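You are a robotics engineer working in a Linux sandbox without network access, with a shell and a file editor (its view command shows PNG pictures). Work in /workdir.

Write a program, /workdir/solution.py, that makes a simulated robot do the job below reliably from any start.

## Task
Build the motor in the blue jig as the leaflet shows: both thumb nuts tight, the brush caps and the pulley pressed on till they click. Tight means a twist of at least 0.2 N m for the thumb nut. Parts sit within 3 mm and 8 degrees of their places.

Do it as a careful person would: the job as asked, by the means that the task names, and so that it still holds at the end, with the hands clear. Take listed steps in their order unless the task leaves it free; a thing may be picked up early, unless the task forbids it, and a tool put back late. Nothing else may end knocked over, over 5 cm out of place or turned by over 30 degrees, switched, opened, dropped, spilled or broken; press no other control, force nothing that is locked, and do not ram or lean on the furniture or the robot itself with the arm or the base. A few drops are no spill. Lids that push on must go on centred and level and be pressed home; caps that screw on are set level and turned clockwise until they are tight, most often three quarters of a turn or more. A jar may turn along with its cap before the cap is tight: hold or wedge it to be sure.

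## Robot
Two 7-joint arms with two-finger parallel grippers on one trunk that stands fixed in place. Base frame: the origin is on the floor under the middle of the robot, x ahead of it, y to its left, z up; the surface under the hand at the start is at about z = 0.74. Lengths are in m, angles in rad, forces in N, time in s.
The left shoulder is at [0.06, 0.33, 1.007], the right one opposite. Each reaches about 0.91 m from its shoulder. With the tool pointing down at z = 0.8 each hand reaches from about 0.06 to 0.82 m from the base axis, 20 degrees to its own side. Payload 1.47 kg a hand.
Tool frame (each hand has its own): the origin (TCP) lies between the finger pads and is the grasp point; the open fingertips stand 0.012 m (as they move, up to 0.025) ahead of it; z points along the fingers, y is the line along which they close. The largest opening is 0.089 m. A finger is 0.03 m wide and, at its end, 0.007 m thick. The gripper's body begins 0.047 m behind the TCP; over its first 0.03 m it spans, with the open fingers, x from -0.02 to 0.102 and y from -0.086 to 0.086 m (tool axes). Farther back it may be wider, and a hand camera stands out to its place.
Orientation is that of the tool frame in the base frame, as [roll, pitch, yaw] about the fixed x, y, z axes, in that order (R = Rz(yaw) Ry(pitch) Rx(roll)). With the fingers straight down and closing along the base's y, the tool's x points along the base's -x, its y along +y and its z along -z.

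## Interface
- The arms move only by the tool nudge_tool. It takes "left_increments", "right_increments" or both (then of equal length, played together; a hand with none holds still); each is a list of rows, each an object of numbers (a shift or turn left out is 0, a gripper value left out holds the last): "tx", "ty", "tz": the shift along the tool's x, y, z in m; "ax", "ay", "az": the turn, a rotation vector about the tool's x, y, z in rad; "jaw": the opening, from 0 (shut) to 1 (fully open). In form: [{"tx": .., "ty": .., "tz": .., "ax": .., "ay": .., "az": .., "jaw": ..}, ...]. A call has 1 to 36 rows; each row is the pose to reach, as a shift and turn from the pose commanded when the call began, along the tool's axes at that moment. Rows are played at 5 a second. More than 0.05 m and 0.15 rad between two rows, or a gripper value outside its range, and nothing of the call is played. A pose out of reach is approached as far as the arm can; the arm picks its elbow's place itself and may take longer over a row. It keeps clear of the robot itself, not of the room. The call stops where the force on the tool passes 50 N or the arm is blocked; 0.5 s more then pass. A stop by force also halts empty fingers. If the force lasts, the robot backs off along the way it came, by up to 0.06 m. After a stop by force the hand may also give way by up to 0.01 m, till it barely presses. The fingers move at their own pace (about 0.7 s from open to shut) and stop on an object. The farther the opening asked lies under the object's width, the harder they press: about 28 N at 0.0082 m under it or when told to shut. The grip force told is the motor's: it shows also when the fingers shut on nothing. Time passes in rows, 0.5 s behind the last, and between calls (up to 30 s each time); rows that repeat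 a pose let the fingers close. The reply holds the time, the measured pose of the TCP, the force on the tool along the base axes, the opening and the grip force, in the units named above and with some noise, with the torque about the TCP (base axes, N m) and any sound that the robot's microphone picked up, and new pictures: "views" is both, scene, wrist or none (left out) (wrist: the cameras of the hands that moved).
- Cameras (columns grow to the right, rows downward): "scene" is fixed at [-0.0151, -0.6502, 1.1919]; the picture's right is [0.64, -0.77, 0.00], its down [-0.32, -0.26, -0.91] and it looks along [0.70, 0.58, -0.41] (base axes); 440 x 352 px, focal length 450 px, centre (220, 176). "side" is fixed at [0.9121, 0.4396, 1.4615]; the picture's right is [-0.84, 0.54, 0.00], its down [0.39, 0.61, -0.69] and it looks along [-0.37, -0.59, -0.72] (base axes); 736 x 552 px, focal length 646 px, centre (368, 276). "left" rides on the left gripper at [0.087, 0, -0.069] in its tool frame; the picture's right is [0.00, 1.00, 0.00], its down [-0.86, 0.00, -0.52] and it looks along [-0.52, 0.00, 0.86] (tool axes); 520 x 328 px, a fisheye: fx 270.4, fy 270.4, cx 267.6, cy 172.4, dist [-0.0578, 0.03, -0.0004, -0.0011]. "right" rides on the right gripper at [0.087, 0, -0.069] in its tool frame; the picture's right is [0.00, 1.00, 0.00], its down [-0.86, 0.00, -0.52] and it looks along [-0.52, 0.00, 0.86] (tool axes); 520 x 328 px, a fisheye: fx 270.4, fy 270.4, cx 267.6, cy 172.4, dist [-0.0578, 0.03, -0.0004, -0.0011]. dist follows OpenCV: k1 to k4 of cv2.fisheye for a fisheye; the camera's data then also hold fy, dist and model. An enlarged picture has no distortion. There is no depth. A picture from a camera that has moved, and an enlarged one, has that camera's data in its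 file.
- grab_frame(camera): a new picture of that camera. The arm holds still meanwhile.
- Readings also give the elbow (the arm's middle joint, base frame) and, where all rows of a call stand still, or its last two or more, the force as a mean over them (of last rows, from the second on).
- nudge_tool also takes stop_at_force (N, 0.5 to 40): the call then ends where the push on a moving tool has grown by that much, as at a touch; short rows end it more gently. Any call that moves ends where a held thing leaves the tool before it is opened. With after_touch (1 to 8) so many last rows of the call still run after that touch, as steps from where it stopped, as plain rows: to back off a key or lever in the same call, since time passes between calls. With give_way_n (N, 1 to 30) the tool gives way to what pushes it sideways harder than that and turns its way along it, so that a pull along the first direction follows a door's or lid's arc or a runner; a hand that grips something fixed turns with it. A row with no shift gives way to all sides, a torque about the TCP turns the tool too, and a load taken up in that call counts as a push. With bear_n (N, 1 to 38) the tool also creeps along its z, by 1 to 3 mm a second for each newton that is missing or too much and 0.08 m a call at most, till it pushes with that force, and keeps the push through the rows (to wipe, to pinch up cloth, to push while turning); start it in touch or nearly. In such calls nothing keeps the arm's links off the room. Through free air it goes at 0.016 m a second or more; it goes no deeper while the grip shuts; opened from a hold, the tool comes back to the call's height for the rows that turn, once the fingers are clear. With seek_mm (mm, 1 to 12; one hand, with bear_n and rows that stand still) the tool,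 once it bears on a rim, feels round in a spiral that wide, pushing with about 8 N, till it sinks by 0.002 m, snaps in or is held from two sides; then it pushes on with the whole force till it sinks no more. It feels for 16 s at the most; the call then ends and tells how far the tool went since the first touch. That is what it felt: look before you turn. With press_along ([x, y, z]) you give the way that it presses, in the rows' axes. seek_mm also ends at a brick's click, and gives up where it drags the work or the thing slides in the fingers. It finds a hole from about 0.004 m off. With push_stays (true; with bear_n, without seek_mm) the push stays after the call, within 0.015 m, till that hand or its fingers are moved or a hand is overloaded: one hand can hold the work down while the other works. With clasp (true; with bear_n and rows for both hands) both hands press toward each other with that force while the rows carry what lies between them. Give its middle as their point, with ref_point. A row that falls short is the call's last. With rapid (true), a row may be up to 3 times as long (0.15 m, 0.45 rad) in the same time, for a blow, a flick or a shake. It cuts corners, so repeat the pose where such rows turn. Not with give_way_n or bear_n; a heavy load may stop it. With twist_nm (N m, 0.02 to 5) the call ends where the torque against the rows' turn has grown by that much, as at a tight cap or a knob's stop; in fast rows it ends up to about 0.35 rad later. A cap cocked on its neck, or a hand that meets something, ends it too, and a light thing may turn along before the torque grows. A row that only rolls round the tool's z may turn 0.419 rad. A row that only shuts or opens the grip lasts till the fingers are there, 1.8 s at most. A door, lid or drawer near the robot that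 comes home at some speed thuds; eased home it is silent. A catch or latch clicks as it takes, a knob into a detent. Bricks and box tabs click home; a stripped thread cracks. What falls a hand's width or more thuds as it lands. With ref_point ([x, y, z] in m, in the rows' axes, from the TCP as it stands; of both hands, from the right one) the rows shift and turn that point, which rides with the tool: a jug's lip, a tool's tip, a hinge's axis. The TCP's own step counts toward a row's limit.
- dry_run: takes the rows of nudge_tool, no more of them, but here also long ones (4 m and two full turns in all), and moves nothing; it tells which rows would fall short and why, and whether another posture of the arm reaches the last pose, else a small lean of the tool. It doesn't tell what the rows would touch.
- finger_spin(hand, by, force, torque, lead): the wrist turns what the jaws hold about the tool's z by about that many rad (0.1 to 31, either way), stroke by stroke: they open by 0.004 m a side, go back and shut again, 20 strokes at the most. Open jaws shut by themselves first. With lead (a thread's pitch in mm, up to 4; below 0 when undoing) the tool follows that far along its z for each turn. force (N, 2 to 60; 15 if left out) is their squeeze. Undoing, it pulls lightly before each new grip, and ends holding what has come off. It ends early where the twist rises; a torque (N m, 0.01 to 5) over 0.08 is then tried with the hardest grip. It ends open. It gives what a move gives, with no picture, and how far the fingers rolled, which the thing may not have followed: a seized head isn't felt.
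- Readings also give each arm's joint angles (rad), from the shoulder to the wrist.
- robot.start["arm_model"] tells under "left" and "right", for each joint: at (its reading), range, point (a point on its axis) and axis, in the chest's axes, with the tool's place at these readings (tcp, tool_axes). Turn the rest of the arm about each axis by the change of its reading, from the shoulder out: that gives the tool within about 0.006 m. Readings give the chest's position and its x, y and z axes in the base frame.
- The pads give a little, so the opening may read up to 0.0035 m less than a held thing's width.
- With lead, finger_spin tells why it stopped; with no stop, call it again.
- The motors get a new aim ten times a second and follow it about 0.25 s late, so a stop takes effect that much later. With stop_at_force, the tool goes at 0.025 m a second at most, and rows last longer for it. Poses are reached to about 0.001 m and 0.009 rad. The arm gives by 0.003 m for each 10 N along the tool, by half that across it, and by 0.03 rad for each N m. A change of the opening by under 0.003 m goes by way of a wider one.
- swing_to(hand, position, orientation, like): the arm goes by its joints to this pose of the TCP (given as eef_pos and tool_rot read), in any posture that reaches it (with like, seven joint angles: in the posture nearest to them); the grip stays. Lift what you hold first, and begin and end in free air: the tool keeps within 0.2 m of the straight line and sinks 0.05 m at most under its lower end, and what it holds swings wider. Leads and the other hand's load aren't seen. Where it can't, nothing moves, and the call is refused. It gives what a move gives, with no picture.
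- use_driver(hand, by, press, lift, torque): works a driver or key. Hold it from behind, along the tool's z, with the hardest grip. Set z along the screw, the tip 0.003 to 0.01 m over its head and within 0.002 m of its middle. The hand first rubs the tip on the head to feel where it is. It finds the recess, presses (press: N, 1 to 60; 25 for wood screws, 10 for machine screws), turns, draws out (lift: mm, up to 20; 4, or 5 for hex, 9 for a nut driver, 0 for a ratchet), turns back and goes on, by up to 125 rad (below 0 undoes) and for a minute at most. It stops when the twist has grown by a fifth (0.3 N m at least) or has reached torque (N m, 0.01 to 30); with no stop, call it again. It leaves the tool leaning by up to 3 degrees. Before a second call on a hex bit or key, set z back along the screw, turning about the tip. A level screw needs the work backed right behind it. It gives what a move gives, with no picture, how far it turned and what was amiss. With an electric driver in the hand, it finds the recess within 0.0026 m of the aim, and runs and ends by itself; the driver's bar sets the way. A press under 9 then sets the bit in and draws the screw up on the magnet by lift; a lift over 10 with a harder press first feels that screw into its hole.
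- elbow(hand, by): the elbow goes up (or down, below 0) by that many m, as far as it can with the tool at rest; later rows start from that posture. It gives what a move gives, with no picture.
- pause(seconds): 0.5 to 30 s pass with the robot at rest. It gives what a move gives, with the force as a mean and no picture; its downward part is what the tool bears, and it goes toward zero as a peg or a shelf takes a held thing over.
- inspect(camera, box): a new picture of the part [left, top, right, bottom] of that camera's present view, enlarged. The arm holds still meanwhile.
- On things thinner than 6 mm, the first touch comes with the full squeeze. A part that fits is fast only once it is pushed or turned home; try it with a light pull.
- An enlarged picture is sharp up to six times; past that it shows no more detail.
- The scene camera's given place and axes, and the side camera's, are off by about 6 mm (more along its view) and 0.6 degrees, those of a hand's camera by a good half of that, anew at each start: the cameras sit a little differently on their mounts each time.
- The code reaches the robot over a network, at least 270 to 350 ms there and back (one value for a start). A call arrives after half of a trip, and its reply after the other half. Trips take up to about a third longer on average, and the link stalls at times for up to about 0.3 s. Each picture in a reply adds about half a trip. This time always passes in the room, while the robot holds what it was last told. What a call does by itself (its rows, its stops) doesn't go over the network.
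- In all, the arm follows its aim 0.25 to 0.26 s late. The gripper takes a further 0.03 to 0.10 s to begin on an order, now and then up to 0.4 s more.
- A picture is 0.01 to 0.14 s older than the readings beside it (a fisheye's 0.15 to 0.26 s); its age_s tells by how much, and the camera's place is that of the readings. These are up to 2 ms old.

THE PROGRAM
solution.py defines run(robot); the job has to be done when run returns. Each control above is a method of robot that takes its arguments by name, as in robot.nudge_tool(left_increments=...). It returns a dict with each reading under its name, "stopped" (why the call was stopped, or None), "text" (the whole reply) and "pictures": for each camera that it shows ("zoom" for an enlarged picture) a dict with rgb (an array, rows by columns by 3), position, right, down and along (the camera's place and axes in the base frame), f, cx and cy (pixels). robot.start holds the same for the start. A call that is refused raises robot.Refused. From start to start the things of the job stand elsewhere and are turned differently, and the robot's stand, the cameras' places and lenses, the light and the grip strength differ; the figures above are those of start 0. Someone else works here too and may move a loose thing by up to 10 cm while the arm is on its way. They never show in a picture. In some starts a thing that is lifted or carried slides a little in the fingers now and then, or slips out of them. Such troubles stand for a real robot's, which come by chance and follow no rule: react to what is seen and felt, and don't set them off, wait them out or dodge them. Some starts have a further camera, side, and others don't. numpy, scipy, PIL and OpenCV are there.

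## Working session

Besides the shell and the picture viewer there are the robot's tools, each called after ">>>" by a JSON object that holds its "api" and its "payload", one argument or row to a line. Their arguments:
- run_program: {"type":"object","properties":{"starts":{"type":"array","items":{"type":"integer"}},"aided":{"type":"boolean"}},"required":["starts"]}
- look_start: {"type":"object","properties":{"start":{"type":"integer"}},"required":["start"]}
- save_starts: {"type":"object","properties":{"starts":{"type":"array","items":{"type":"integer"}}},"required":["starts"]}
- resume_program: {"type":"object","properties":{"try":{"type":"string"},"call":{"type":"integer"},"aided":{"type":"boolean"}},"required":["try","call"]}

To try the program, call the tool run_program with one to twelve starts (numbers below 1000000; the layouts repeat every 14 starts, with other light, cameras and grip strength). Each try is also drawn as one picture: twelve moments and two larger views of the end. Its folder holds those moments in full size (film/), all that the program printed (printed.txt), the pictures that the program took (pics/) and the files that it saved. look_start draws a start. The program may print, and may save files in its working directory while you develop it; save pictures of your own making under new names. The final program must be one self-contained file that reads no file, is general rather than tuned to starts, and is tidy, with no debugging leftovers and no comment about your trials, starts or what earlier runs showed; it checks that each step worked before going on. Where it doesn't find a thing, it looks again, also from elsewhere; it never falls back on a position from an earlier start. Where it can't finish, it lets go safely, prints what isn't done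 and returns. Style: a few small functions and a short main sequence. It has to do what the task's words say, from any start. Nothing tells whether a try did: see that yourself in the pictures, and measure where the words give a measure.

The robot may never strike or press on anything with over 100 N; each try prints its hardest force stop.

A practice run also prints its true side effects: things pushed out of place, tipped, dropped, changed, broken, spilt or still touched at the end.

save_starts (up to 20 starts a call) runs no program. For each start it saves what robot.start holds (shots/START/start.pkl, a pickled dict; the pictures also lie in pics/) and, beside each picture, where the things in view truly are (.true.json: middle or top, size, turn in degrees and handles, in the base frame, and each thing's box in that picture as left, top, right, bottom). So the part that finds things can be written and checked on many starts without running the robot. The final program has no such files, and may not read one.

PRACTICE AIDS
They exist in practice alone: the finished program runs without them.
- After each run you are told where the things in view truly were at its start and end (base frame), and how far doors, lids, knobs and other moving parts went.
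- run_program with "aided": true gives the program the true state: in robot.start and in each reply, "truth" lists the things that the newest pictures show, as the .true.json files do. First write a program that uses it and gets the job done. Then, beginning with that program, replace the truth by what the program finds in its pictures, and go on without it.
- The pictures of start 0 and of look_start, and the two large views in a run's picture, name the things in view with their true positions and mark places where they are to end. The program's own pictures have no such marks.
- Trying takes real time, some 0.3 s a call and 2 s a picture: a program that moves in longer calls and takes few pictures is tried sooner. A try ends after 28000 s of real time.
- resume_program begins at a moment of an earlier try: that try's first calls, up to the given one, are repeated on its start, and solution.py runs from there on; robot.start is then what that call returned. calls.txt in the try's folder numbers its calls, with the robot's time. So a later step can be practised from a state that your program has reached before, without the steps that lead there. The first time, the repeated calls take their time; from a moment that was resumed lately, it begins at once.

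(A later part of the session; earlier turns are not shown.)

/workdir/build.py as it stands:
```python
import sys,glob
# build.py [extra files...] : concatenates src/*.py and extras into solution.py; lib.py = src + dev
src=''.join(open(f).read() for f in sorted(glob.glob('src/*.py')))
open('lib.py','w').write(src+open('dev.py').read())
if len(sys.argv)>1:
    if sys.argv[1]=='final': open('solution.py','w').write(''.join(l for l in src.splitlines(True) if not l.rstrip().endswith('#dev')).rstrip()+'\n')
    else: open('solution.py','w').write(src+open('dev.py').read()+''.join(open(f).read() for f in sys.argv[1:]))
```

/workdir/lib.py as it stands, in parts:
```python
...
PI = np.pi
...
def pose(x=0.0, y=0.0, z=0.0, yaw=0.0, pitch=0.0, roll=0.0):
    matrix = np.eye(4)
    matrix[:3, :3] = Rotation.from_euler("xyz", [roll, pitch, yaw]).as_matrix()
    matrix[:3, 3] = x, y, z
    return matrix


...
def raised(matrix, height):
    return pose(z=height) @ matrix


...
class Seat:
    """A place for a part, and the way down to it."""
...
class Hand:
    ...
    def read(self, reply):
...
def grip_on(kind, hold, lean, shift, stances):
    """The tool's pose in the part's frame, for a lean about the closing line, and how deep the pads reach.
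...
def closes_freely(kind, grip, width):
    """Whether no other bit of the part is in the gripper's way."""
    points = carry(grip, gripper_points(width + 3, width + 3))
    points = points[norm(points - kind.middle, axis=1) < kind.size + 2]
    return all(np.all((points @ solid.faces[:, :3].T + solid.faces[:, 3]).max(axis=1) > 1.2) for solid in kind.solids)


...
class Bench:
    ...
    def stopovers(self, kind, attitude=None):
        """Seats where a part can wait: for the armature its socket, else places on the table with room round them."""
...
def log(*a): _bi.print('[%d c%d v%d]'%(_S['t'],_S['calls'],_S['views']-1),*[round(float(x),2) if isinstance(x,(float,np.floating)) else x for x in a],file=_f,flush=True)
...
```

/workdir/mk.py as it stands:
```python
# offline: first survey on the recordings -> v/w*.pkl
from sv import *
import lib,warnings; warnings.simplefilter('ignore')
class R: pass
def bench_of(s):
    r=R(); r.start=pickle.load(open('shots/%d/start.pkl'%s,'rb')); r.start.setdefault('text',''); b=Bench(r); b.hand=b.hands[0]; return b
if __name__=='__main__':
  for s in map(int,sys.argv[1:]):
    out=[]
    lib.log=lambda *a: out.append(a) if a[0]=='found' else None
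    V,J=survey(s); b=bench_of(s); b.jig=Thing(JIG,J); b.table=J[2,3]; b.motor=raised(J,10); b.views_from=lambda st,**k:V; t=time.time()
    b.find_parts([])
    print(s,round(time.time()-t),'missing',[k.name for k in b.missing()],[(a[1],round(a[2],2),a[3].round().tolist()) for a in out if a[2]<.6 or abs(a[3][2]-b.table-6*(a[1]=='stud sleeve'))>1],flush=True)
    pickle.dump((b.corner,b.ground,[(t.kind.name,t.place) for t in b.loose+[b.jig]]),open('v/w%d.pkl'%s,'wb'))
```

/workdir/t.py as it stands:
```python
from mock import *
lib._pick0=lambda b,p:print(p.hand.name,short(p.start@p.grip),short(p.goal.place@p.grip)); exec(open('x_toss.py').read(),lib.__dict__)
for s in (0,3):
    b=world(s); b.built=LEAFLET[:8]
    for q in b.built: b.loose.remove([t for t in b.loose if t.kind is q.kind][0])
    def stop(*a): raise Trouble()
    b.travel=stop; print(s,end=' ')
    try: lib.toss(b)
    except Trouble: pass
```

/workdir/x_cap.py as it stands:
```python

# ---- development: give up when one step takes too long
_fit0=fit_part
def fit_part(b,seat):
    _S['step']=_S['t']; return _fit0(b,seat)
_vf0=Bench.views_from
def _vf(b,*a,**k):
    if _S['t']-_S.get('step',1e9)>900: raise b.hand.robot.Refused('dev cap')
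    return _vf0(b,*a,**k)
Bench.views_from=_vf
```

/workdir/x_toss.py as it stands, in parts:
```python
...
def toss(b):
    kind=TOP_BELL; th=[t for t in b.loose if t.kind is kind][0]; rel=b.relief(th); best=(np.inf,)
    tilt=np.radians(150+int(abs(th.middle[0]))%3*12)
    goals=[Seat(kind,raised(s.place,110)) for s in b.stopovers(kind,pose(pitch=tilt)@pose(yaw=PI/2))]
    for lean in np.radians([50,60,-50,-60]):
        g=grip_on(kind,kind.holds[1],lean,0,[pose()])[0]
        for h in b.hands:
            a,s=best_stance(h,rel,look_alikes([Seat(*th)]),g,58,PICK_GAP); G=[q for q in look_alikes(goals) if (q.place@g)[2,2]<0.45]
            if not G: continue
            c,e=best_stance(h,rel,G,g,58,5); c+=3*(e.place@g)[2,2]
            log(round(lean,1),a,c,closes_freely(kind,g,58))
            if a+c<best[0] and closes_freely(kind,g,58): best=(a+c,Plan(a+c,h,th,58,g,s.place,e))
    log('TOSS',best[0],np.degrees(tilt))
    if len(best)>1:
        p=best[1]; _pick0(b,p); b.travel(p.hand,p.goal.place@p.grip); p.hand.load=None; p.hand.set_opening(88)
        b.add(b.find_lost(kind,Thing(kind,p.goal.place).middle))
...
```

```bash
cd /workdir && cat src/g_bench.py
```

```text
# ---------------------------------------------------------------- the bench

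LOOKING_HEIGHT = 210.0


class Bench:
    """Both hands, and what is known of the table."""

    def __init__(self, robot):
        self.hands = [Hand(robot, name) for name in ("left", "right")]
        self.hand = None                    # the one that is at work
        self.table, self.jig, self.motor = ROUGH_TABLE, None, None
        self.chart, self.corner, self.ground = None, None, None
        self.built, self.loose, self.ever_seen = [], [], []

    def things(self, *without):
        built = [Thing(seat.kind, self.motor @ seat.place) for seat in self.built]
        return [self.jig] + built + [thing for thing in self.loose if thing not in without]

    def add(self, thing):
        self.loose += [thing] if thing else []

    def around(self, thing):
        """The things that may hide part of this one."""
        return [other for other in self.things() if (distance := norm(other.middle - thing.middle)) < 140
                and (other.kind is not thing.kind or distance > 10)]

    def relief(self, *without):
        return Relief(self.corner, self.ground, self.things(*without))

    def aloft(self, hand, tool):
        """The pose, raised till the hand and its load pass over all parts."""
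        return hand.drawn_in(raised(tool, max(0.0, self.table + TRAVEL_HEIGHT - carry(tool, cloud(hand))[:, 2].min())))

    def route(self, hand, tool):
        """Up, across and down; round the leaflet where that is in the way."""
        up, over = self.aloft(hand, hand.aim), self.aloft(hand, tool)
        relief = self.ground is not None and self.relief()
        if relief and any(relief.room(carry(on_way, cloud(hand))) < 3 for on_way in hand.way([up, over], 20)
                          if apart(on_way, up) > 10):
            log('  detour')  #dev
            return up, *(pose(min(0.0, self.jig.place[0, 3] - end[0, 3])) @ end for end in (up, over)), over, tool
        return up, over, tool

    def park(self, hand):
        hand.fly(*self.route(hand, hand.upright_at(hand.shoulder + [400, 210 * hand.side, 0])))

    def take_turn(self, hand):
        if hand is not self.hand:
            self.park(self.hands[hand.side > 0])
            self.hand = hand

    def travel(self, hand, tool, opening=None):
        self.take_turn(hand)
        up = self.aloft(hand, hand.aim)
        if opening and abs(opening - hand.opening) > 3 and not hand.is_at(up, 20):
            hand.move(up)
        hand.fly(*self.route(hand, tool), opening=opening)

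    def hand_for(self, point):
        """The hand at work if it reaches the point with its fingers down, else the nearer one."""
        if self.hand.stretch(self.hand.upright_at(point)) < ARM_LENGTH - 10:
            return self.hand
        return self.hands[int(point[1] < 0)]

    def views_from(self, stations, height=LOOKING_HEIGHT, away=True):
        """Wide pictures from above these places, looking away from the robot or toward it."""
        views = []
        for x, y in stations:
            hand, point = self.hands[int(y < 0)], np.array([x, y, self.table + height])
            wrist = np.clip(np.copysign(PI, hand.wrist) * away - hand.outward(pose(*point)), -2.85, 2.85)
            self.travel(hand, hand.drawn_in(hand.upright_at(point, wrist)), FULL_OPENING)
            views.append(hand.look())
        return views

    def close_views(self, point, radius):
        """Enlarged pictures of what lies round a point, from four sides."""
        over = np.r_[np.clip(point[:2], *self.jig.place[:2, 3] + [(-260, -380), (90, 380)]), self.table + LOOKING_HEIGHT]
        hand, views = self.hands[int(over[1] < 0)], []
        for wrist in np.copysign(1, hand.wrist) * np.array([2.4, 0.8, -0.8, -2.4]):
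            self.travel(hand, hand.drawn_in(hand.upright_at(over, wrist) @ pose(40)), FULL_OPENING)
            views.append(hand.look(point, radius))
        return views

    def find_jig(self):
        """Finds the blue jig, and from it how the cameras sit on the hands."""
        views = [hand.first_view for hand in self.hands]
        for lanes in ((), (100, -100), (-350, 350)):
            views += self.views_from([(520, lane) for lane in lanes], 260)
            spots = Chart(views, self.table, (250, -700), (900, 700)).spots(JIG.tone, *JIG.patch, 1)
            log('jig', spots)  #dev
            if spots and spots[0][0] > 0.3:
                break
        else:
            raise Trouble("the blue jig was not found")
        rough, albums = pose(*spots[0][1][:2], self.table), {}
        for hand in self.hands:
            self.take_turn(hand)
            albums[hand] = views_round(hand, rough)
        self.jig = Thing(JIG, calibrate(albums, rough))
        self.table, self.motor = self.jig.place[2, 3], raised(self.jig.place, JIG.height)
        log('jig', short(self.jig.place))  #dev

    def lacks(self, kind):
        return sum(thing.kind is kind for thing in self.things()) < kind.count

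    def missing(self):
        return [kind for kind in PARTS if self.lacks(kind)]

    def surveys(self):
        """Charts of the whole work place, each from other places than the last."""
        x, y = self.jig.place[:2, 3]
        for width, rows, away in ((320, (-220, -100, 20, 130), True), (320, (-170, -40), False), (400, (-160, -40, 80), True)):
            lanes = sorted(y + np.arange(-width, width + 1, 160), key=lambda lane: (lane * self.hand.side < 0, abs(lane)))
            stations = [(x + row, lane) for index, lane in enumerate(lanes) for row in rows[::1 - 2 * (index % 2)]]
            yield Chart(self.views_from(stations, away=away), self.table, (x - FRONT, y - 500), (FAR, y + 500), self.chart)

    def find_parts(self, wanted):
        """Looks for the loose parts, from more and more places till those of the wanted kinds are found."""
        for chart in self.surveys():
            self.loose = [thing for thing in self.loose if not chart.denies(thing, self.around(thing))]
            if not self.chart:
                self.take_stock(chart)
            log('missing', [kind.name for kind in self.missing()])  #dev
            for kind in self.missing():
                self.look_closer(chart, kind)
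            if not set(wanted) & set(self.missing()):
                return

    def take_stock(self, chart):
        """Notes the parts that the first chart clearly shows upright in the work place, and what else is on the table."""
        self.chart, self.corner = chart, chart.grid[0, 0]
        for kind in PARTS + [SOCKET]:
            for merit, thing in chart.candidates(kind, self.loose):
                inside = abs(thing.middle[1] - self.jig.place[1, 3]) < WORK_PLACE
                if merit > 0.55 and inside and self.lacks(kind) and not any(covers(other, thing.middle) for other in self.loose):
                    self.loose.append(self.settled(thing, np.inf))
                    log('found', kind.name, merit, short(self.loose[-1].place))  #dev
        self.explain(self.loose)

    def explain(self, things):
        """Takes these things off the first chart's unknown obstacles."""
        self.ever_seen += [Thing(*thing) for thing in things]
        self.ground = ground_of(self.chart, [self.jig] + self.ever_seen)

    def look_closer(self, chart, kind):
        """Examines the places where the chart may show a missing part, in any attitude."""
        spots = []
        for merit, guess in chart.candidates(kind, self.things()[1:], [pose()] + kind.toppled):
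            if merit > 0.3 and self.lacks(kind) and len(spots) < 4 and all(norm(guess.middle - spot) > 25 for spot in spots):
                spots.append(guess.middle)
                support, thing = self.examine(kind, carry(guess.place, kind.centre))
                log('closer', kind.name, merit, support, thing and short(thing.place))  #dev
                if support > 0.55:
                    self.loose.append(thing)
                    self.explain([thing])

    def news(self, chart, kind, highest):
        """Where the chart may show a lost part, as (merit, point); one that plainly stands upright comes first."""
        ground, known = (list(Relief(self.corner, self.ground, things).under(chart.grid))[1] for things in ((), self.things()))
        spots = chart.news(kind, self.things(), ground, known, highest)
        for merit, thing in chart.candidates(kind, self.things()):
            spot = carry(thing.place, kind.centre)
            if merit > 0.6 and next(self.relief().under(spot)) < self.table + RACK_HEIGHT + 1:
                return [(1.0, spot)] + [hit for hit in spots if norm((hit[1] - spot)[:2]) > kind.size / 3]
        return spots

    def likely_spots(self, kind, points):
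        """Batches of places where something shows that may be a lost part: round these points, or else anywhere."""
        for index, point in enumerate(points):
            if all(norm(point - earlier) > 60 for earlier in points[:index]):
                views = self.close_views(np.r_[point, self.table + 30], 140)
                keep(self, kind, point)  #dev
                yield self.news(Chart(views, self.table, np.maximum(point - 150, self.corner), point + 150), kind, 140)[:2]
        for chart in self.surveys():
            keep(self, kind, len(chart.views))  #dev
            yield self.news(chart, kind, 21)[:3]

    def examine(self, kind, spot):
        """Looks at a spot from all sides. Returns the best guess of how such a part lies there, as (support, thing)."""
        views = self.close_views(spot, kind.size + 25)
        others = [other for other in self.things() if norm(other.middle - spot) < 140]
        floors = self.table, list(self.relief().under(spot + circle(kind.radius / 2, 0)))[-1].max()
        keep(self, kind, spot)  #dev
        support, thing = best = how_it_lies(views, kind, spot, floors, others)
        if 0.3 < support < 0.75:
            again = how_it_lies(views, kind, carry(thing.place, kind.centre), floors, others)
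            support, thing = max(best, again, key=lambda hit: hit[0])
        return support, thing and self.settled(thing, 2.5)

    def find_lost(self, kind, *points):
        """Looks for a part that has fallen or was moved, till it is seen well. Returns it, or None."""
        best, found = 0.45, None
        for looks, spots in enumerate(self.likely_spots(kind, [point[:2] for point in points])):
            log('  news', [(round(float(m), 2), p.round().tolist()) for m, p in spots])  #dev
            for merit, spot in spots:
                weight = min(merit, 1.0) ** 0.2
                if 0.75 * weight > best:
                    support, thing = self.examine(kind, spot)
                    log('  lost', support, thing and (thing.middle.round(), round(np.degrees(np.arccos(np.clip(thing.place[2, 2], -1, 1))))))  #dev
                    best, found = max((best, found), (support * weight, thing), key=lambda hit: hit[0])
            if found and best > 0.55 - 0.025 * looks:
                break
        return found

    def settled(self, thing, within):
        """The thing set onto the table, the rack or the jig under it, if it is seen within this height of that."""
        floor = self.table
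        if covers(self.jig, thing.middle):
            floor += JIG.height
        elif thing.kind is not SOCKET and self.chart.rack[norm(self.chart.grid - thing.middle[:2], axis=2) < 2].any():
            floor += RACK_HEIGHT
        rise = floor - min(thing.lowest, thing.place[2, 3])
        return Thing(thing.kind, raised(thing.place, rise * (abs(rise) < within)))

    def stopovers(self, kind, attitude=None):
        """Seats where a part can wait: for the armature its socket, else places on the table with room round them."""
        sockets = [thing.place for thing in self.loose if thing.kind is SOCKET]
        if kind is ARMATURE and sockets and attitude is None:
            return [Seat(kind, raised(sockets[0], 12), 12, SOCKET_TOP)]
        room = ndimage.distance_transform_edt(self.relief().layers[0][::4, ::4] < self.table + 1) * 4 - kind.size
        points = self.corner + 4 * np.dstack(np.indices(room.shape))
        merit = np.minimum(room, 60) - 0.15 * norm(points - (470, self.jig.place[1, 3] / 2), axis=2)
        merit[(room < 8) | (abs(points[..., 0] - 530) > 160)] = -np.inf
        turn = 2 * PI if attitude is not None else PI if kind.turns == 2 else 0.1
        seats = []
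        for _ in range(3):
            if np.isfinite(merit.max()):
                spot = points[merit == merit.max()][0]
                merit[norm(points - spot, axis=2) < 70] = -np.inf
                seats += [Seat(kind, pose(*spot, self.table, yaw) @ kind.resting(pose() if attitude is None else attitude))
                          for yaw in np.arange(0, turn, PI / 6)]
        return seats

    def plan(self, things, seats, *without):
        """The best way to take one of the things to one of the seats, or None."""
        plans = [plan_move(self.hands, self.relief(thing, *without), thing, seats) for thing in things]
        return min(filter(None, plans), key=lambda plan: plan.cost, default=None)

    def view_motor(self, seats, turn=0.0):
        """Looks at the motor with the parts in these seats, and follows its play in the jig by its topmost parts."""
        point = np.r_[self.motor[:2, 3], self.table + LOOKING_HEIGHT]
        hand = self.hand_for(point)
        wrist = np.clip(hand.wrist - np.copysign(turn, hand.wrist), -2.8, 2.8)
        self.travel(hand, hand.drawn_in(hand.upright_at(point, wrist) @ pose(-30)))
        view = hand.look(carry(self.motor, [0, 0, 70]), 80)
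        places = {seat.kind: seat.place for seat in seats}
        kind, offset = (TOP_BELL, places[TOP_BELL]) if NUT in places else (STUD_TIPS, pose())
        mark = Thing(kind, raised(self.jig.place, JIG.height) @ offset)
        place, support = fit([view], *mark, ON_TABLE, (1.8, 0.7), self.around(mark) if NUT in places else ())
        log('  motor', support, short(inv(self.jig.place) @ place)[[0, 1, 5]])  #dev
        if support > 0.5:
            self.motor = place @ inv(offset)
        return view

    def check_seat(self, seat):
        """Makes sure that the seat's part is at its place, if need be from a second side. Returns its pose."""
        for turn in (0.0, 2.0):
            view = self.view_motor(self.built + [seat], turn)
            part = seat.filled(self.motor)
            place, support = fit([view], *part, ON_TABLE, (3, 1), self.around(part))
            log('  sits', support, short(inv(part.place) @ place)[[0, 1, 5]])  #dev
            if support > 0.4 and Thing(seat.kind, place).matches(part, 3, 0.12):
                return place
        raise Trouble(f"the {seat.kind.name} is not seen at its place")

    def seen_at(self, kind, *places):
        """The part, if close views from all sides show it at one of these places, else None."""
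        views = self.close_views(carry(places[0], kind.middle), kind.size + 20)
        others = self.around(Thing(kind, places[0]))
        place, support = max((fit(views, kind, place, np.eye(6), (2.5, 1.2, 0.6), others) for place in places),
                             key=lambda hit: hit[1])
        log('  seen', support, tone_share(views, Thing(kind, place)), short(inv(places[0]) @ place).round(1))  #dev
        return Thing(kind, place) if support > 0.6 and tone_share(views, Thing(kind, place)) > 0.05 else None
```

```bash
cd /workdir && cat src/h_work.py; cat dev.py; cat lg.sh
```

```text
# ---------------------------------------------------------------- the work

TIGHT, AMPLY_TIGHT = 0.205, 0.24
GRIP_PRESS, TIP_PRESS = 20.0, 38.0


def plan_stopover(bench, things, seat, *without):
    """A plan that takes one of the things to where it can be gripped for the seat.

    A toppled one is stood up, or else laid so that it can be stood up next.
    """
    kind, relief, targets = seat.kind, bench.relief(*without), [[seat]]
    for attitude in [None] + kind.toppled:
        onward = [(plan.cost, stop) for stop in bench.stopovers(kind, attitude) for goals in targets
                  if things and (plan := plan_move(bench.hands, relief, Thing(kind, stop.place), goals))]
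        for leeway in (1.5, 6):
            stops = [stop for cost, stop in onward if cost < min(hit[0] for hit in onward) + leeway]
            if plan := bench.plan(things, stops, *without):
                return plan
        targets.append(stops)
        things = [thing for thing in things if not thing.upright]
    return None


def plan_clearing(bench):
    """A plan for a thing that stands on the jig, or so near it that the growing motor would hinder taking it."""
    order = [seat.kind for seat in LEAFLET]
    for thing in bench.loose:
        if thing.kind in order[1:] and apart(thing.place, bench.motor) < 130:
            stage, stops = order.index(thing.kind), bench.stopovers(thing.kind)
            then = [Thing(seat.kind, bench.motor @ seat.place) for seat in LEAFLET[:stage]]
            then += [other for other in bench.things(thing) if other.kind in order[stage:] + [JIG, SOCKET]]
            late = plan_move(bench.hands, Relief(bench.corner, bench.ground, then), thing, stops)
            if covers(bench.jig, thing.middle) or not late or late.cost > 7:
                early = bench.plan([thing], stops)
                if early and (covers(bench.jig, thing.middle) or not late or early.cost < late.cost - 3):
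                    return early
    return None


def plan_making_room(bench, things, seat):
    """A plan for the neighbour that must go, along with those nearer still, before one of the things can be taken."""
    def distance(other):
        return min(norm((other.middle - thing.middle)[:2]) for thing in things) - other.kind.size

    near = sorted((other for other in bench.loose if other.kind not in (seat.kind, SOCKET) and distance(other) < 80),
                  key=distance)
    for count in range(1, len(near) + 1):
        if bench.plan(things, [seat], *near[:count]) or plan_stopover(bench, things, seat, *near[:count]):
            for other in reversed(near[:count]):
                if plan := bench.plan([other], bench.stopovers(other.kind)):
                    return plan
    return None


def next_move(bench, seat):
    """What to move for this seat: the part itself, there or to a stopover, or first a thing that is in the way."""
    if not any(thing.kind is seat.kind for thing in bench.loose):
        bench.find_parts([seat.kind])
    things = [thing for thing in bench.loose if thing.kind is seat.kind]
    things = [thing for thing in things if covers(bench.jig, thing.middle)] or things
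    if plan := (not bench.built and plan_clearing(bench)) or bench.plan(things, [seat]) or plan_stopover(bench, things, seat):
        return plan
    return plan_making_room(bench, things, seat) if things else None


def pick(bench, plan):
    """Takes the thing after a close look, and measures how it lies in the fingers."""
    hand, thing, kind = plan.hand, plan.thing, plan.thing.kind
    thing.place, tool, hand.origin = plan.start, plan.start @ plan.grip, None
    fingertips = carry(tool, gripper_points(plan.width, plan.width))[:, 2].min()
    above = thing.highest + 8 - fingertips
    bench.travel(hand, backed_off(tool, above), plan.width + PICK_GAP)
    bench.loose.remove(thing)
    view = hand.look(thing.middle, kind.size + 8)
    place, support = fit([view], *thing, ON_TABLE, (5, 1.2, 0.5), bench.around(thing))
    log('  sight', support, short(inv(plan.start) @ place))  #dev
    if support < 0.5:
        raise Trouble(f"the {kind.name} is not where it was")
    thing.place, tool = place, place @ plan.grip
    blocked = hand.play(hand.way([backed_off(tool, above - 4), tool], 5), stop_at_force=5)
    log('  at', short(inv(tool) @ hand.tool))  #dev
    if not blocked and hand.is_at(tool):
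        hand.set_opening(0)
    if abs(hand.opening - plan.width + 0.5) > 3:
        hand.set_opening(plan.width + PICK_GAP)
        raise Trouble(f"the fingers did not get the {kind.name}")
    view = hand.look(thing.middle, kind.size + 4)
    place, support = fit([view], *thing, ON_TABLE, (2, 0.6), bench.around(thing))
    hand.load, hand.origin, hand.sunk = Thing(kind, inv(view.tool) @ place), Seat(kind, place), 0.0
    log('  held', hand.opening, support, short(plan.grip @ hand.load.place))  #dev
    hand.move(raised(hand.aim, 20), step=8)


def check_load(hand):
    """Follows a slide or a swivel of the load in the fingers."""
    kind, held = hand.load
    view = hand.look(carry(hand.tool @ held, kind.middle), kind.size + 8)
    before, (x, y, z, tcp) = view.tool @ held, view.tool[:3].T
    slides = np.array([[*x, 0, 0, 0], [*z, 0, 0, 0], [0, 0, 0, *y]])
    swivels = np.array([*slides[:2], [*np.cross(z, carry(before, kind.middle) - tcp) / kind.size, *z]])

    def followed(guess, ways, spans):
        return fit([view], kind, fit([view], kind, guess, ways, spans)[0], np.eye(6), (0.5,))

    place, support = fit([view], kind, before, ON_TABLE, (1.2, 0.5))
    slid, better = best_of(followed(before, slides, (2, 0.7)), followed(before, slides, (10, 3, 1)))
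    log('  load', support, short(inv(before) @ place), 'slid', better, short(inv(before) @ slid))  #dev
    if max(support, better) < 0.75:
        far, still_better = best_of(followed(raised(before, -kind.height / 6), slides, (8, 2.5, 0.8)),
                                    followed(before, swivels, (kind.size / 3, 4, 1.5)), followed(before, ON_TABLE, (8, 2)))
        log('  wide', still_better, short(inv(before) @ far))  #dev
        slid, better = best_of((slid, better), (far, still_better - 0.07))
    if better > support + 0.1 or apart(place, before) > 0.7:
        place, support = slid, better
    if support < 0.4:
        raise Trouble(f"the {kind.name} is not seen well in the fingers")
    hand.load.place = inv(view.tool) @ place
    hand.sunk += (carry(place, kind.middle) - carry(before, kind.middle))[2]


def take_aim(bench, hand, seat):
    """Hovers beside the seat and looks at the load and the guide. Returns how far off the guide stands."""
    tool = seat.place @ inv(hand.load.place)
    aside = pose(yaw=heading_and_lean(tool)[0])[:3, 0] * (seat.kind.radius + 15 if seat.guide else 0)
    bench.travel(hand, bench.aloft(hand, pose(*-aside) @ tool))
    check_load(hand)
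    if not seat.guide:
        return np.zeros(2)
    expected = raised(seat.place, seat.entry)
    view = hand.look(expected[:3, 3], seat.guide.size + 4)
    screens = [Thing(SCREENS[kind], place) for kind, place in bench.things() if kind in SCREENS]
    screens.append(Thing(seat.kind, view.tool @ hand.load.place))
    place, support = best_of(*(fit([view], seat.guide, expected, SHIFTS[:2], (span, 1, 0.5), screens) for span in (1.5, 3.5)))
    log('  guide', seat.guide.name, support, (place - expected)[:2, 3])  #dev
    return (place - expected)[:2, 3] * (support > 0.6)


def lower(bench, hand, seat, offset):
    """Lowers the load to its seat, feeling for the way in where it is held up. Tells whether it got there."""
    tool, short = seat.place @ inv(hand.load.place), seat.short
    if not (seat.in_motor and seat.kind in (NUT, CAP, PULLEY)):
        short = min(short + max(0.0, hand.sunk - 1), (seat.entry or np.inf) - 4)

    def at(height):
        # The shaft leans in its bush, and is drawn upright on the way down.
        share = np.interp(height / seat.entry, [0.4, 0.8], [0, 1]) if seat.guide is SHAFT_TIP else 1.0
        return pose(*share * offset, height) @ tool

    if not hand.move(bench.aloft(hand, at(seat.entry)), at(max(seat.entry, short) + 5), step=30):
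        return False
    for may_seek in (True, True, False):
        heights = [hand.aim[2, 3] - tool[2, 3] - 1.5]
        while heights[-1] > short - 2:
            wary = heights[-1] > seat.entry - 3 or heights[-1] < short + 7
            heights.append(heights[-1] - 1.5 - (0 if wary else seat.entry / 32))
        hand.play([at(height) for height in heights[-36:]], stop_at_force=6)
        left = hand.tool[2, 3] - tool[2, 3]
        log('  down', left, (hand.tool - at(left))[:2, 3], hand.force)  #dev
        if left < short + 1.5 or not seat.entry:
            return True
        if may_seek:
            hand.play([hand.aim] * 3, bear_n=12, seek_mm=3, press_along=(-hand.aim[2, :3]).tolist())
            log('  seek', hand.tool[2, 3] - tool[2, 3], hand.force)  #dev
            beside_stud = seat.guide is STUD_TIP and apart(hand.tool, at(left)) > 4.5
            if beside_stud or hand.tool[2, 3] - tool[2, 3] > left - 1.5:
                return False
            hand.play([at(hand.tool[2, 3] - tool[2, 3])] * 2)
    return False


def press(hand, depth, force):
    """Pushes down by a depth and by what the arm gives under the force, then eases off."""
    start = hand.tool[2, 3]  #dev
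    hand.play([raised(hand.aim, -way) for way in np.arange(1.5, depth + 0.3 * force + 2, 1.5)], stop_at_force=force)
    log('  pressed', hand.tool[2, 3] - start + depth, hand.force, hand.clicked)  #dev
    hand.play([raised(hand.aim, hand.tool[2, 3] - hand.aim[2, 3])])


def let_go(hand):
    """Opens the fingers and lifts them clear of the part."""
    (kind, held), hand.load = hand.load, None
    clear = Thing(kind, hand.tool @ held).highest + 8 - carry(hand.tool, cloud(hand))[:, 2].min()
    hand.set_opening(hand.opening + RELEASE_GAP + 1)
    hand.play(hand.way([raised(hand.aim, clear)], 10))


def set_down(bench, hand, seat):
    """Brings the load to the seat and lets go of it; what must click is pressed till it does."""
    if not any(lower(bench, hand, seat, take_aim(bench, hand, seat)) for _ in range(3)):
        raise Trouble(f"the {seat.kind.name} does not go in")
    if seat.snaps and not hand.clicked:
        press(hand, (hand.tool @ hand.load.place - seat.place)[2, 3], GRIP_PRESS)
    let_go(hand)
    if seat.snaps and not hand.clicked:
        hand.set_opening(0)
        press(hand, carry(hand.tool, cloud(hand))[:, 2].min() - seat.place[2, 3] - seat.kind.height, TIP_PRESS)


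def set_aside(bench, hand):
    """Puts the load down where there is room, else where it came from."""
    kind, held = hand.load
    seats = look_alikes(bench.stopovers(kind)) + [hand.origin]
    seat = best_stance(hand, bench.relief(), seats[::-1], inv(held), round(hand.opening), RELEASE_GAP)[1]
    set_down(bench, hand, seat)


def screw_tight(bench, nut):
    """Runs the nut down its stud, stroke by stroke with the hardest grip. Tells whether the twist showed it tight."""
    width = NUT.holds[0].width
    point = carry(nut, [0, 0, tip_length(width) - 3])
    hand = bench.hand_for(point)
    bench.travel(hand, hand.upright_at(point), width + PICK_GAP)
    turned = 0.0
    # Fingers that slip before they have twist to spare go on in tugs, and at last settle for the twist that is asked.
    for twist_nm, dwell in [(AMPLY_TIGHT, 1)] * 9 + [(AMPLY_TIGHT, 3)] * 8 + [(TIGHT, 3)] * 8:
        hand.roll(WRIST_RANGE, width + 7)
        stopped = hand.roll(-WRIST_RANGE, 0, dwell, twist_nm=twist_nm)
        turned += WRIST_RANGE - hand.wrist
        if turned > 34 or stopped: log('  stroke', twist_nm, turned, hand.squeeze, hand.torque[2], hand.force, hand.tool[:3, 3] - point)  #dev
        if tight := bool(stopped) and turned > 9 * PI:
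            break
    hand.set_opening(width + PICK_GAP)
    bench.view_motor(bench.built)
    return tight


def recover(bench, plan, seat):
    """After a move has failed: empties the hand, and looks where things are now.

    Returns the part's pose if it turns out to sit at the seat.
    """
    hand, kind, part = plan.hand, plan.thing.kind, seat.filled(bench.motor)
    if hand.load or not hand.origin:
        hand.mishaps.append((plan.goal.place if hand.load else plan.start) @ plan.grip)
    if hand.load:
        set_aside(bench, hand)
    point, found = hand.tool[:3, 3], None
    if plan.goal.in_motor and hand.origin and apart(hand.tool, part.place) < 100:
        found = bench.seen_at(kind, part.place, bench.motor @ raised(seat.place, seat.short))
    found = found or bench.find_lost(kind, point, plan.thing.middle, part.middle)
    if found and found.matches(part, 3, 0.1) and (hand.clicked or not seat.snaps):
        bench.view_motor(bench.built + [seat])
        return found.place
    bench.add(found)
    return None


def bring_part(bench, seat):
    """Moves things till a part is seen to sit at this seat of the motor. Returns its pose."""
    unfinished, searches = None, 0
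    for _ in range(12):
        try:
            if unfinished and (place := recover(bench, unfinished, seat)) is not None:
                return place
            unfinished = plan = next_move(bench, replace(seat, place=bench.motor @ seat.place))
            if not plan:
                if (searches := searches + 1) > 1:
                    break
                bench.loose = [thing for thing in bench.loose if thing.kind is not seat.kind]
                raise Trouble(f"no {seat.kind.name} was found that a hand can bring to its place")
            log('STEP', plan.thing.kind.name, plan.hand.name, plan.cost, 'grip', short(plan.grip)[[0, 2, 4, 5]], 'from', short(plan.start).round(), 'to', short(plan.goal.place).round(), 'real', round(_tm.time() - _T0))  #dev
            pick(bench, plan)
            set_down(bench, plan.hand, plan.goal)
            if plan.goal.in_motor:
                return bench.check_seat(seat)
            unfinished, thing = None, Thing(plan.thing.kind, plan.goal.place)
            bench.add(thing if thing.upright and plan.goal.short < 2 else bench.find_lost(thing.kind, thing.middle))
        except Trouble as trouble:
            print(f"Looking again, as {trouble}.")
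            log('TROUBLE', trouble)  #dev
    raise Trouble(f"the {seat.kind.name} did not get to its place")


def fit_part(bench, seat):
    """One step of the leaflet. Returns what is amiss with the fitted part, if anything."""
    for hand in bench.hands:
        hand.clicked = False
    place = bring_part(bench, seat)
    bench.built.append(seat)
    if seat.snaps and not any(hand.clicked for hand in bench.hands):
        return [f"a {seat.kind.name} has not clicked"]
    if seat.kind is NUT and not screw_tight(bench, place):
        return ["a thumb nut has not come tight"]
    return []


def clear_hands(bench):
    if bench.hand:
        if bench.hand.load:
            set_aside(bench, bench.hand)
        bench.park(bench.hand)


def run(robot):
    robot = Spy(robot)  #dev
    bench, amiss = Bench(robot), []
    try:
        bench.find_jig()
        bench.find_parts(PARTS)
        for seat in LEAFLET:
            keep(bench)  #dev
            amiss += fit_part(bench, seat)
    except (Trouble, robot.Refused) as trouble:
        amiss += [str(trouble), "still to be fitted: " + ", ".join(seat.kind.name for seat in LEAFLET[len(bench.built):])]
    except Exception: log(_tb.format_exc()); amiss.append('CRASH')  #dev
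    try:
        clear_hands(bench)
    except (Trouble, robot.Refused) as trouble:
        amiss.append(f"the hands are not clear, as {trouble}")
    print(f"Not done: {'; '.join(amiss)}." if amiss else "The motor is built.")
    log('real', _tm.time() - _T0)  #dev
# ---- development hooks
import traceback as _tb, pickle as _pk, time as _tm, builtins as _bi, os as _os, warnings as _wa
_wa.filterwarnings("ignore",message="Gimbal")
np.set_printoptions(precision=2,suppress=True,linewidth=170)
_LIVE=__name__=='<run_path>'
_f=open('out.txt','a') if _LIVE else None
_T0=_tm.time(); _S=dict(calls=0,t=0,views=0)
def log(*a): _bi.print('[%d c%d v%d]'%(_S['t'],_S['calls'],_S['views']-1),*[round(float(x),2) if isinstance(x,(float,np.floating)) else x for x in a],file=_f,flush=True)
def short(T): return np.r_[T[:3,3],np.degrees(Rotation.from_matrix(T[:3,:3]).as_euler('xyz'))].round(2)
if _LIVE:
    _vi=View.__init__
    def _vinit(s,picture,camera,tool=None,opening=0.0):
        _vi(s,picture,camera,tool,opening)
        q=dict(picture); q['rgb']=cv2.imencode('.jpg',np.ascontiguousarray(picture['rgb'][...,::-1]),[1,98,cv2.IMWRITE_JPEG_SAMPLING_FACTOR,cv2.IMWRITE_JPEG_SAMPLING_FACTOR_444])[1]
        with open('views.pkl','ab') as g: _pk.dump((q,camera,tool,opening),g)
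        s.n=_S['views']; _S['views']+=1
    View.__init__=_vinit
class Spy:
    def __init__(s,r): s._r=r; s.start=r.start; s.Refused=r.Refused
    def __getattr__(s,n):
        f=getattr(s._r,n)
        def g(**k):
            try: r=f(**k)
            except s.Refused as e: log('REFUSED',n,str(e)); raise
            _S['calls']+=1; _S['t']=r.get('time',_S['t'])
            ex=[l for l in r['text'].split('\n') if not l.startswith(('left_','right_','chest','time')) and 'joints allow' not in l and 'times; it has' not in l and 'stops so far' not in l]
            if (ex and n not in('grab_frame','inspect')) or r.get('stopped'): log('   >',n,ex,'STOPPED:'+str(r['stopped']) if r.get('stopped') else '')
            if r.get('truth'): _S['truth']=r['truth']
            return r
        return g
def keep(b):
    th=lambda L:[(t.kind.name,t.place) for t in L]
    _pk.dump(dict(mounts=[(h.mount,h.given_mount) for h in b.hands],jig=b.jig.place,motor=b.motor,built=len(b.built),seen=th(b.ever_seen),hand=b.hand.name,loose=th(b.loose),corner=b.corner,ground=cv2.imencode('.png',np.uint16(np.rint(10*(b.ground-b.table))))[1],gs=10),open('state%d.pkl'%_S['calls'],'wb'))
_keep0=keep
def keep(b,kind=None,point=None):
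    _keep0(b)
    if kind is not None:
        f='state%d.pkl'%_S['calls']; S=_pk.load(open(f,'rb')); _os.remove(f); _pk.dump(dict(S,kind=kind.name,point=point,view=_S['views']),open('exam%d.pkl'%_S['calls'],'wb'))
def restore(b,S):
    K={k.name:k for k in PARTS+[SOCKET,JIG]}
    for h,(m,g) in zip(b.hands,S['mounts']): h.mount,h.given_mount=m,g
    b.jig=Thing(JIG,S['jig']); b.table=S['jig'][2,3]; b.motor=S['motor']; b.built=LEAFLET[:S['built']]; b.corner=S['corner']
    b.loose=[Thing(K[n],p) for n,p in S['loose']]; b.ever_seen=[Thing(K[n],p) for n,p in S['seen']]; b.ground=np.float32(cv2.imdecode(S['ground'],-1))/S.get('gs',1)+np.float32(b.table)
    b.hand=[h for h in b.hands if h.name==S['hand']][0]
    class _C: pass
    b.chart=c=_C(); g=b.ground[::2,::2]; c.grid=b.corner+2*np.dstack(np.indices(g.shape)); c.rack=abs(g-b.table-6)<.2; c.leaflets=g>b.table+125; b.explain=lambda t:0
#!/bin/bash
# compact log
grep -v ' found \| cand ' $1/out.txt | sed -E 's/ +/ /g; s/\[ /[/g; s/ \]/]/g' | sed -E 's/the commanded pose is now the measured one//g; s/STOPPED:.*//; s/> nudge_tool //; s/ \((left|right) hand\)//; s/the force on the tool changed by as much as was asked.*/F/; s/the torque grew by the amount asked.*/T/; s/the (left|right) tool went since the first touch/went/; s/it sank and bears again, or is held from two sides/sank/; s/stopped in row/row/'
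```

```bash
cd /workdir && python3 - <<'E'
s=open('x_toss.py').read()
s=s.replace("""    for lean in np.radians([50,60,-50,-60]):
        g=grip_on(kind,kind.holds[1],lean,0,[pose()])[0]
""","""    for lean,hold,sh in itertools.product(np.radians([50,60,-50,-60,70,-70]),kind.holds,(0,7,-7,12,-12)):
        g,dp=grip_on(kind,hold,lean,sh,[pose()])
        if dp<2 or not closes_freely(kind,g,58) or (len(best)>1 and best[0]<9): continue
""")
s=s.replace("            log(round(lean,1),a,c,closes_freely(kind,g,58))\n","")
s=s.replace("goals=[Seat(kind,raised(s.place,110)) for s in b.stopovers(kind,pose(pitch=tilt)@pose(yaw=PI/2))]","goals=[Seat(kind,raised(s.place,90)) for y in (0,PI/2) for s in b.stopovers(kind,pose(pitch=tilt)@pose(yaw=y))[:12]]")
open('x_toss.py','w').write(s)
E
python3 build.py; time OMP_NUM_THREADS=1 timeout 500 python3 t.py
```

```text
0 [0 c0 v-1] TOSS 1.05 150.0
right [ 577.98 -293.31  788.46  180.    -60.    102.64] [ 386.68  -23.9   851.21 -120.     90.      0.  ]
3 [0 c0 v-1] TOSS inf 174.0
real	0m1.013s
user	0m0.938s
sys	0m0.072s
```

```bash
cd /workdir && sed -i 's/tilt=np.radians(150+int(abs(th.middle\[0\]))%3\*12)/tilt=np.radians(150+int(abs(th.middle[0]))%2*6)/' x_toss.py && sed -i 's/for s in (0,3)/for s in (0,3,5,7,9,11)/' t.py && OMP_NUM_THREADS=1 timeout 500 python3 t.py; (time OMP_NUM_THREADS=1 timeout 550 python3 mock.py 0 3 7) 2>&1 | tail -20
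```

```text
0 [0 c0 v-1] TOSS 1.05 150.0
right [ 577.98 -293.31  788.46  180.    -60.    102.64] [ 386.68  -23.9   851.21 -120.     90.      0.  ]
3 [0 c0 v-1] TOSS 1.55 150.0
left [ 446.55 -216.84  788.5   180.    -60.     21.33] [397.58  67.95 851.25 -60.    90.     0.  ]
5 [0 c0 v-1] TOSS 0.28 156.0
left [428.76 -89.91 787.32 180.   -70.   -86.66] [ 414.72   86.3   847.66 -180.     86.     60.  ]
7 [0 c0 v-1] TOSS 0.4 156.0
left [372.27 -87.59 786.77 180.   -70.   -71.25] [ 423.09   40.5   847.11  180.     86.   -150.  ]
9 [0 c0 v-1] TOSS 0.75 150.0
right [ 520.53 -163.94  788.96  180.    -60.     18.48] [ 414.66   30.57  851.72 -120.     90.      0.  ]
11 [0 c0 v-1] TOSS 0.34 156.0
right [ 452.69 -224.62  787.07  180.    -70.     98.19] [414.96 -61.83 847.41 180.    86.   -60.  ]
0 cpu 34 t 788 calls 257 pics 98 rmature l 8.5 l40;  sleeve l 5.3 l10; il ring l 7.2 l10; rtridge l 9.0 l-20; rtridge STOP r 5.9 l30 set()
3 cpu 33 t 774 calls 257 pics 98 rtridge STOP r 2.0 l-0;  collar r 7.5 l-0; il ring l 7.5 l20; ush cap r 5.9 l-0; ush cap l 5.4 l-0 set()
    armature left [-13.16   0.    32.68  -0.   -80.   180.  ] pick [764.31 211.78 769.67 180.   -10.    33.69] 0.7543219932150489 goal [434.11 112.18 756.51  90.    90.     0.  ] 0.0 put [434.11  79.5  769.67 180.   -10.   -90.  ] -0.9807630344748626
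    armature left [-13.25   0.    80.21 180.   -70.     0.  ] pick [434.11  31.96 769.76 180.    20.   -90.  ] -0.8980926628090025 goal [564.11 -94.82 759.31   0.     0.     0.02] 0.0 put [550.86 -94.83 839.53 180.   -70.     0.02] 0.7137582427218554
7 cpu 41 t 786 calls 262 pics 101 rmature STOP l 2.8 l80; FIND; rmature l 8.1 l70;  sleeve l 5.4 l10;  sleeve l 5.1 l10; rtridge STOP r 3.6 l-0; ush cap r 6.1 l-0; ush cap r 8.3 l10 set()

real	1m48.909s
user	1m44.501s
sys	0m3.606s
```

```bash
cd /workdir && python3 build.py x_cap.py x_drop.py x_toss.py
```

```text
(no output)
```

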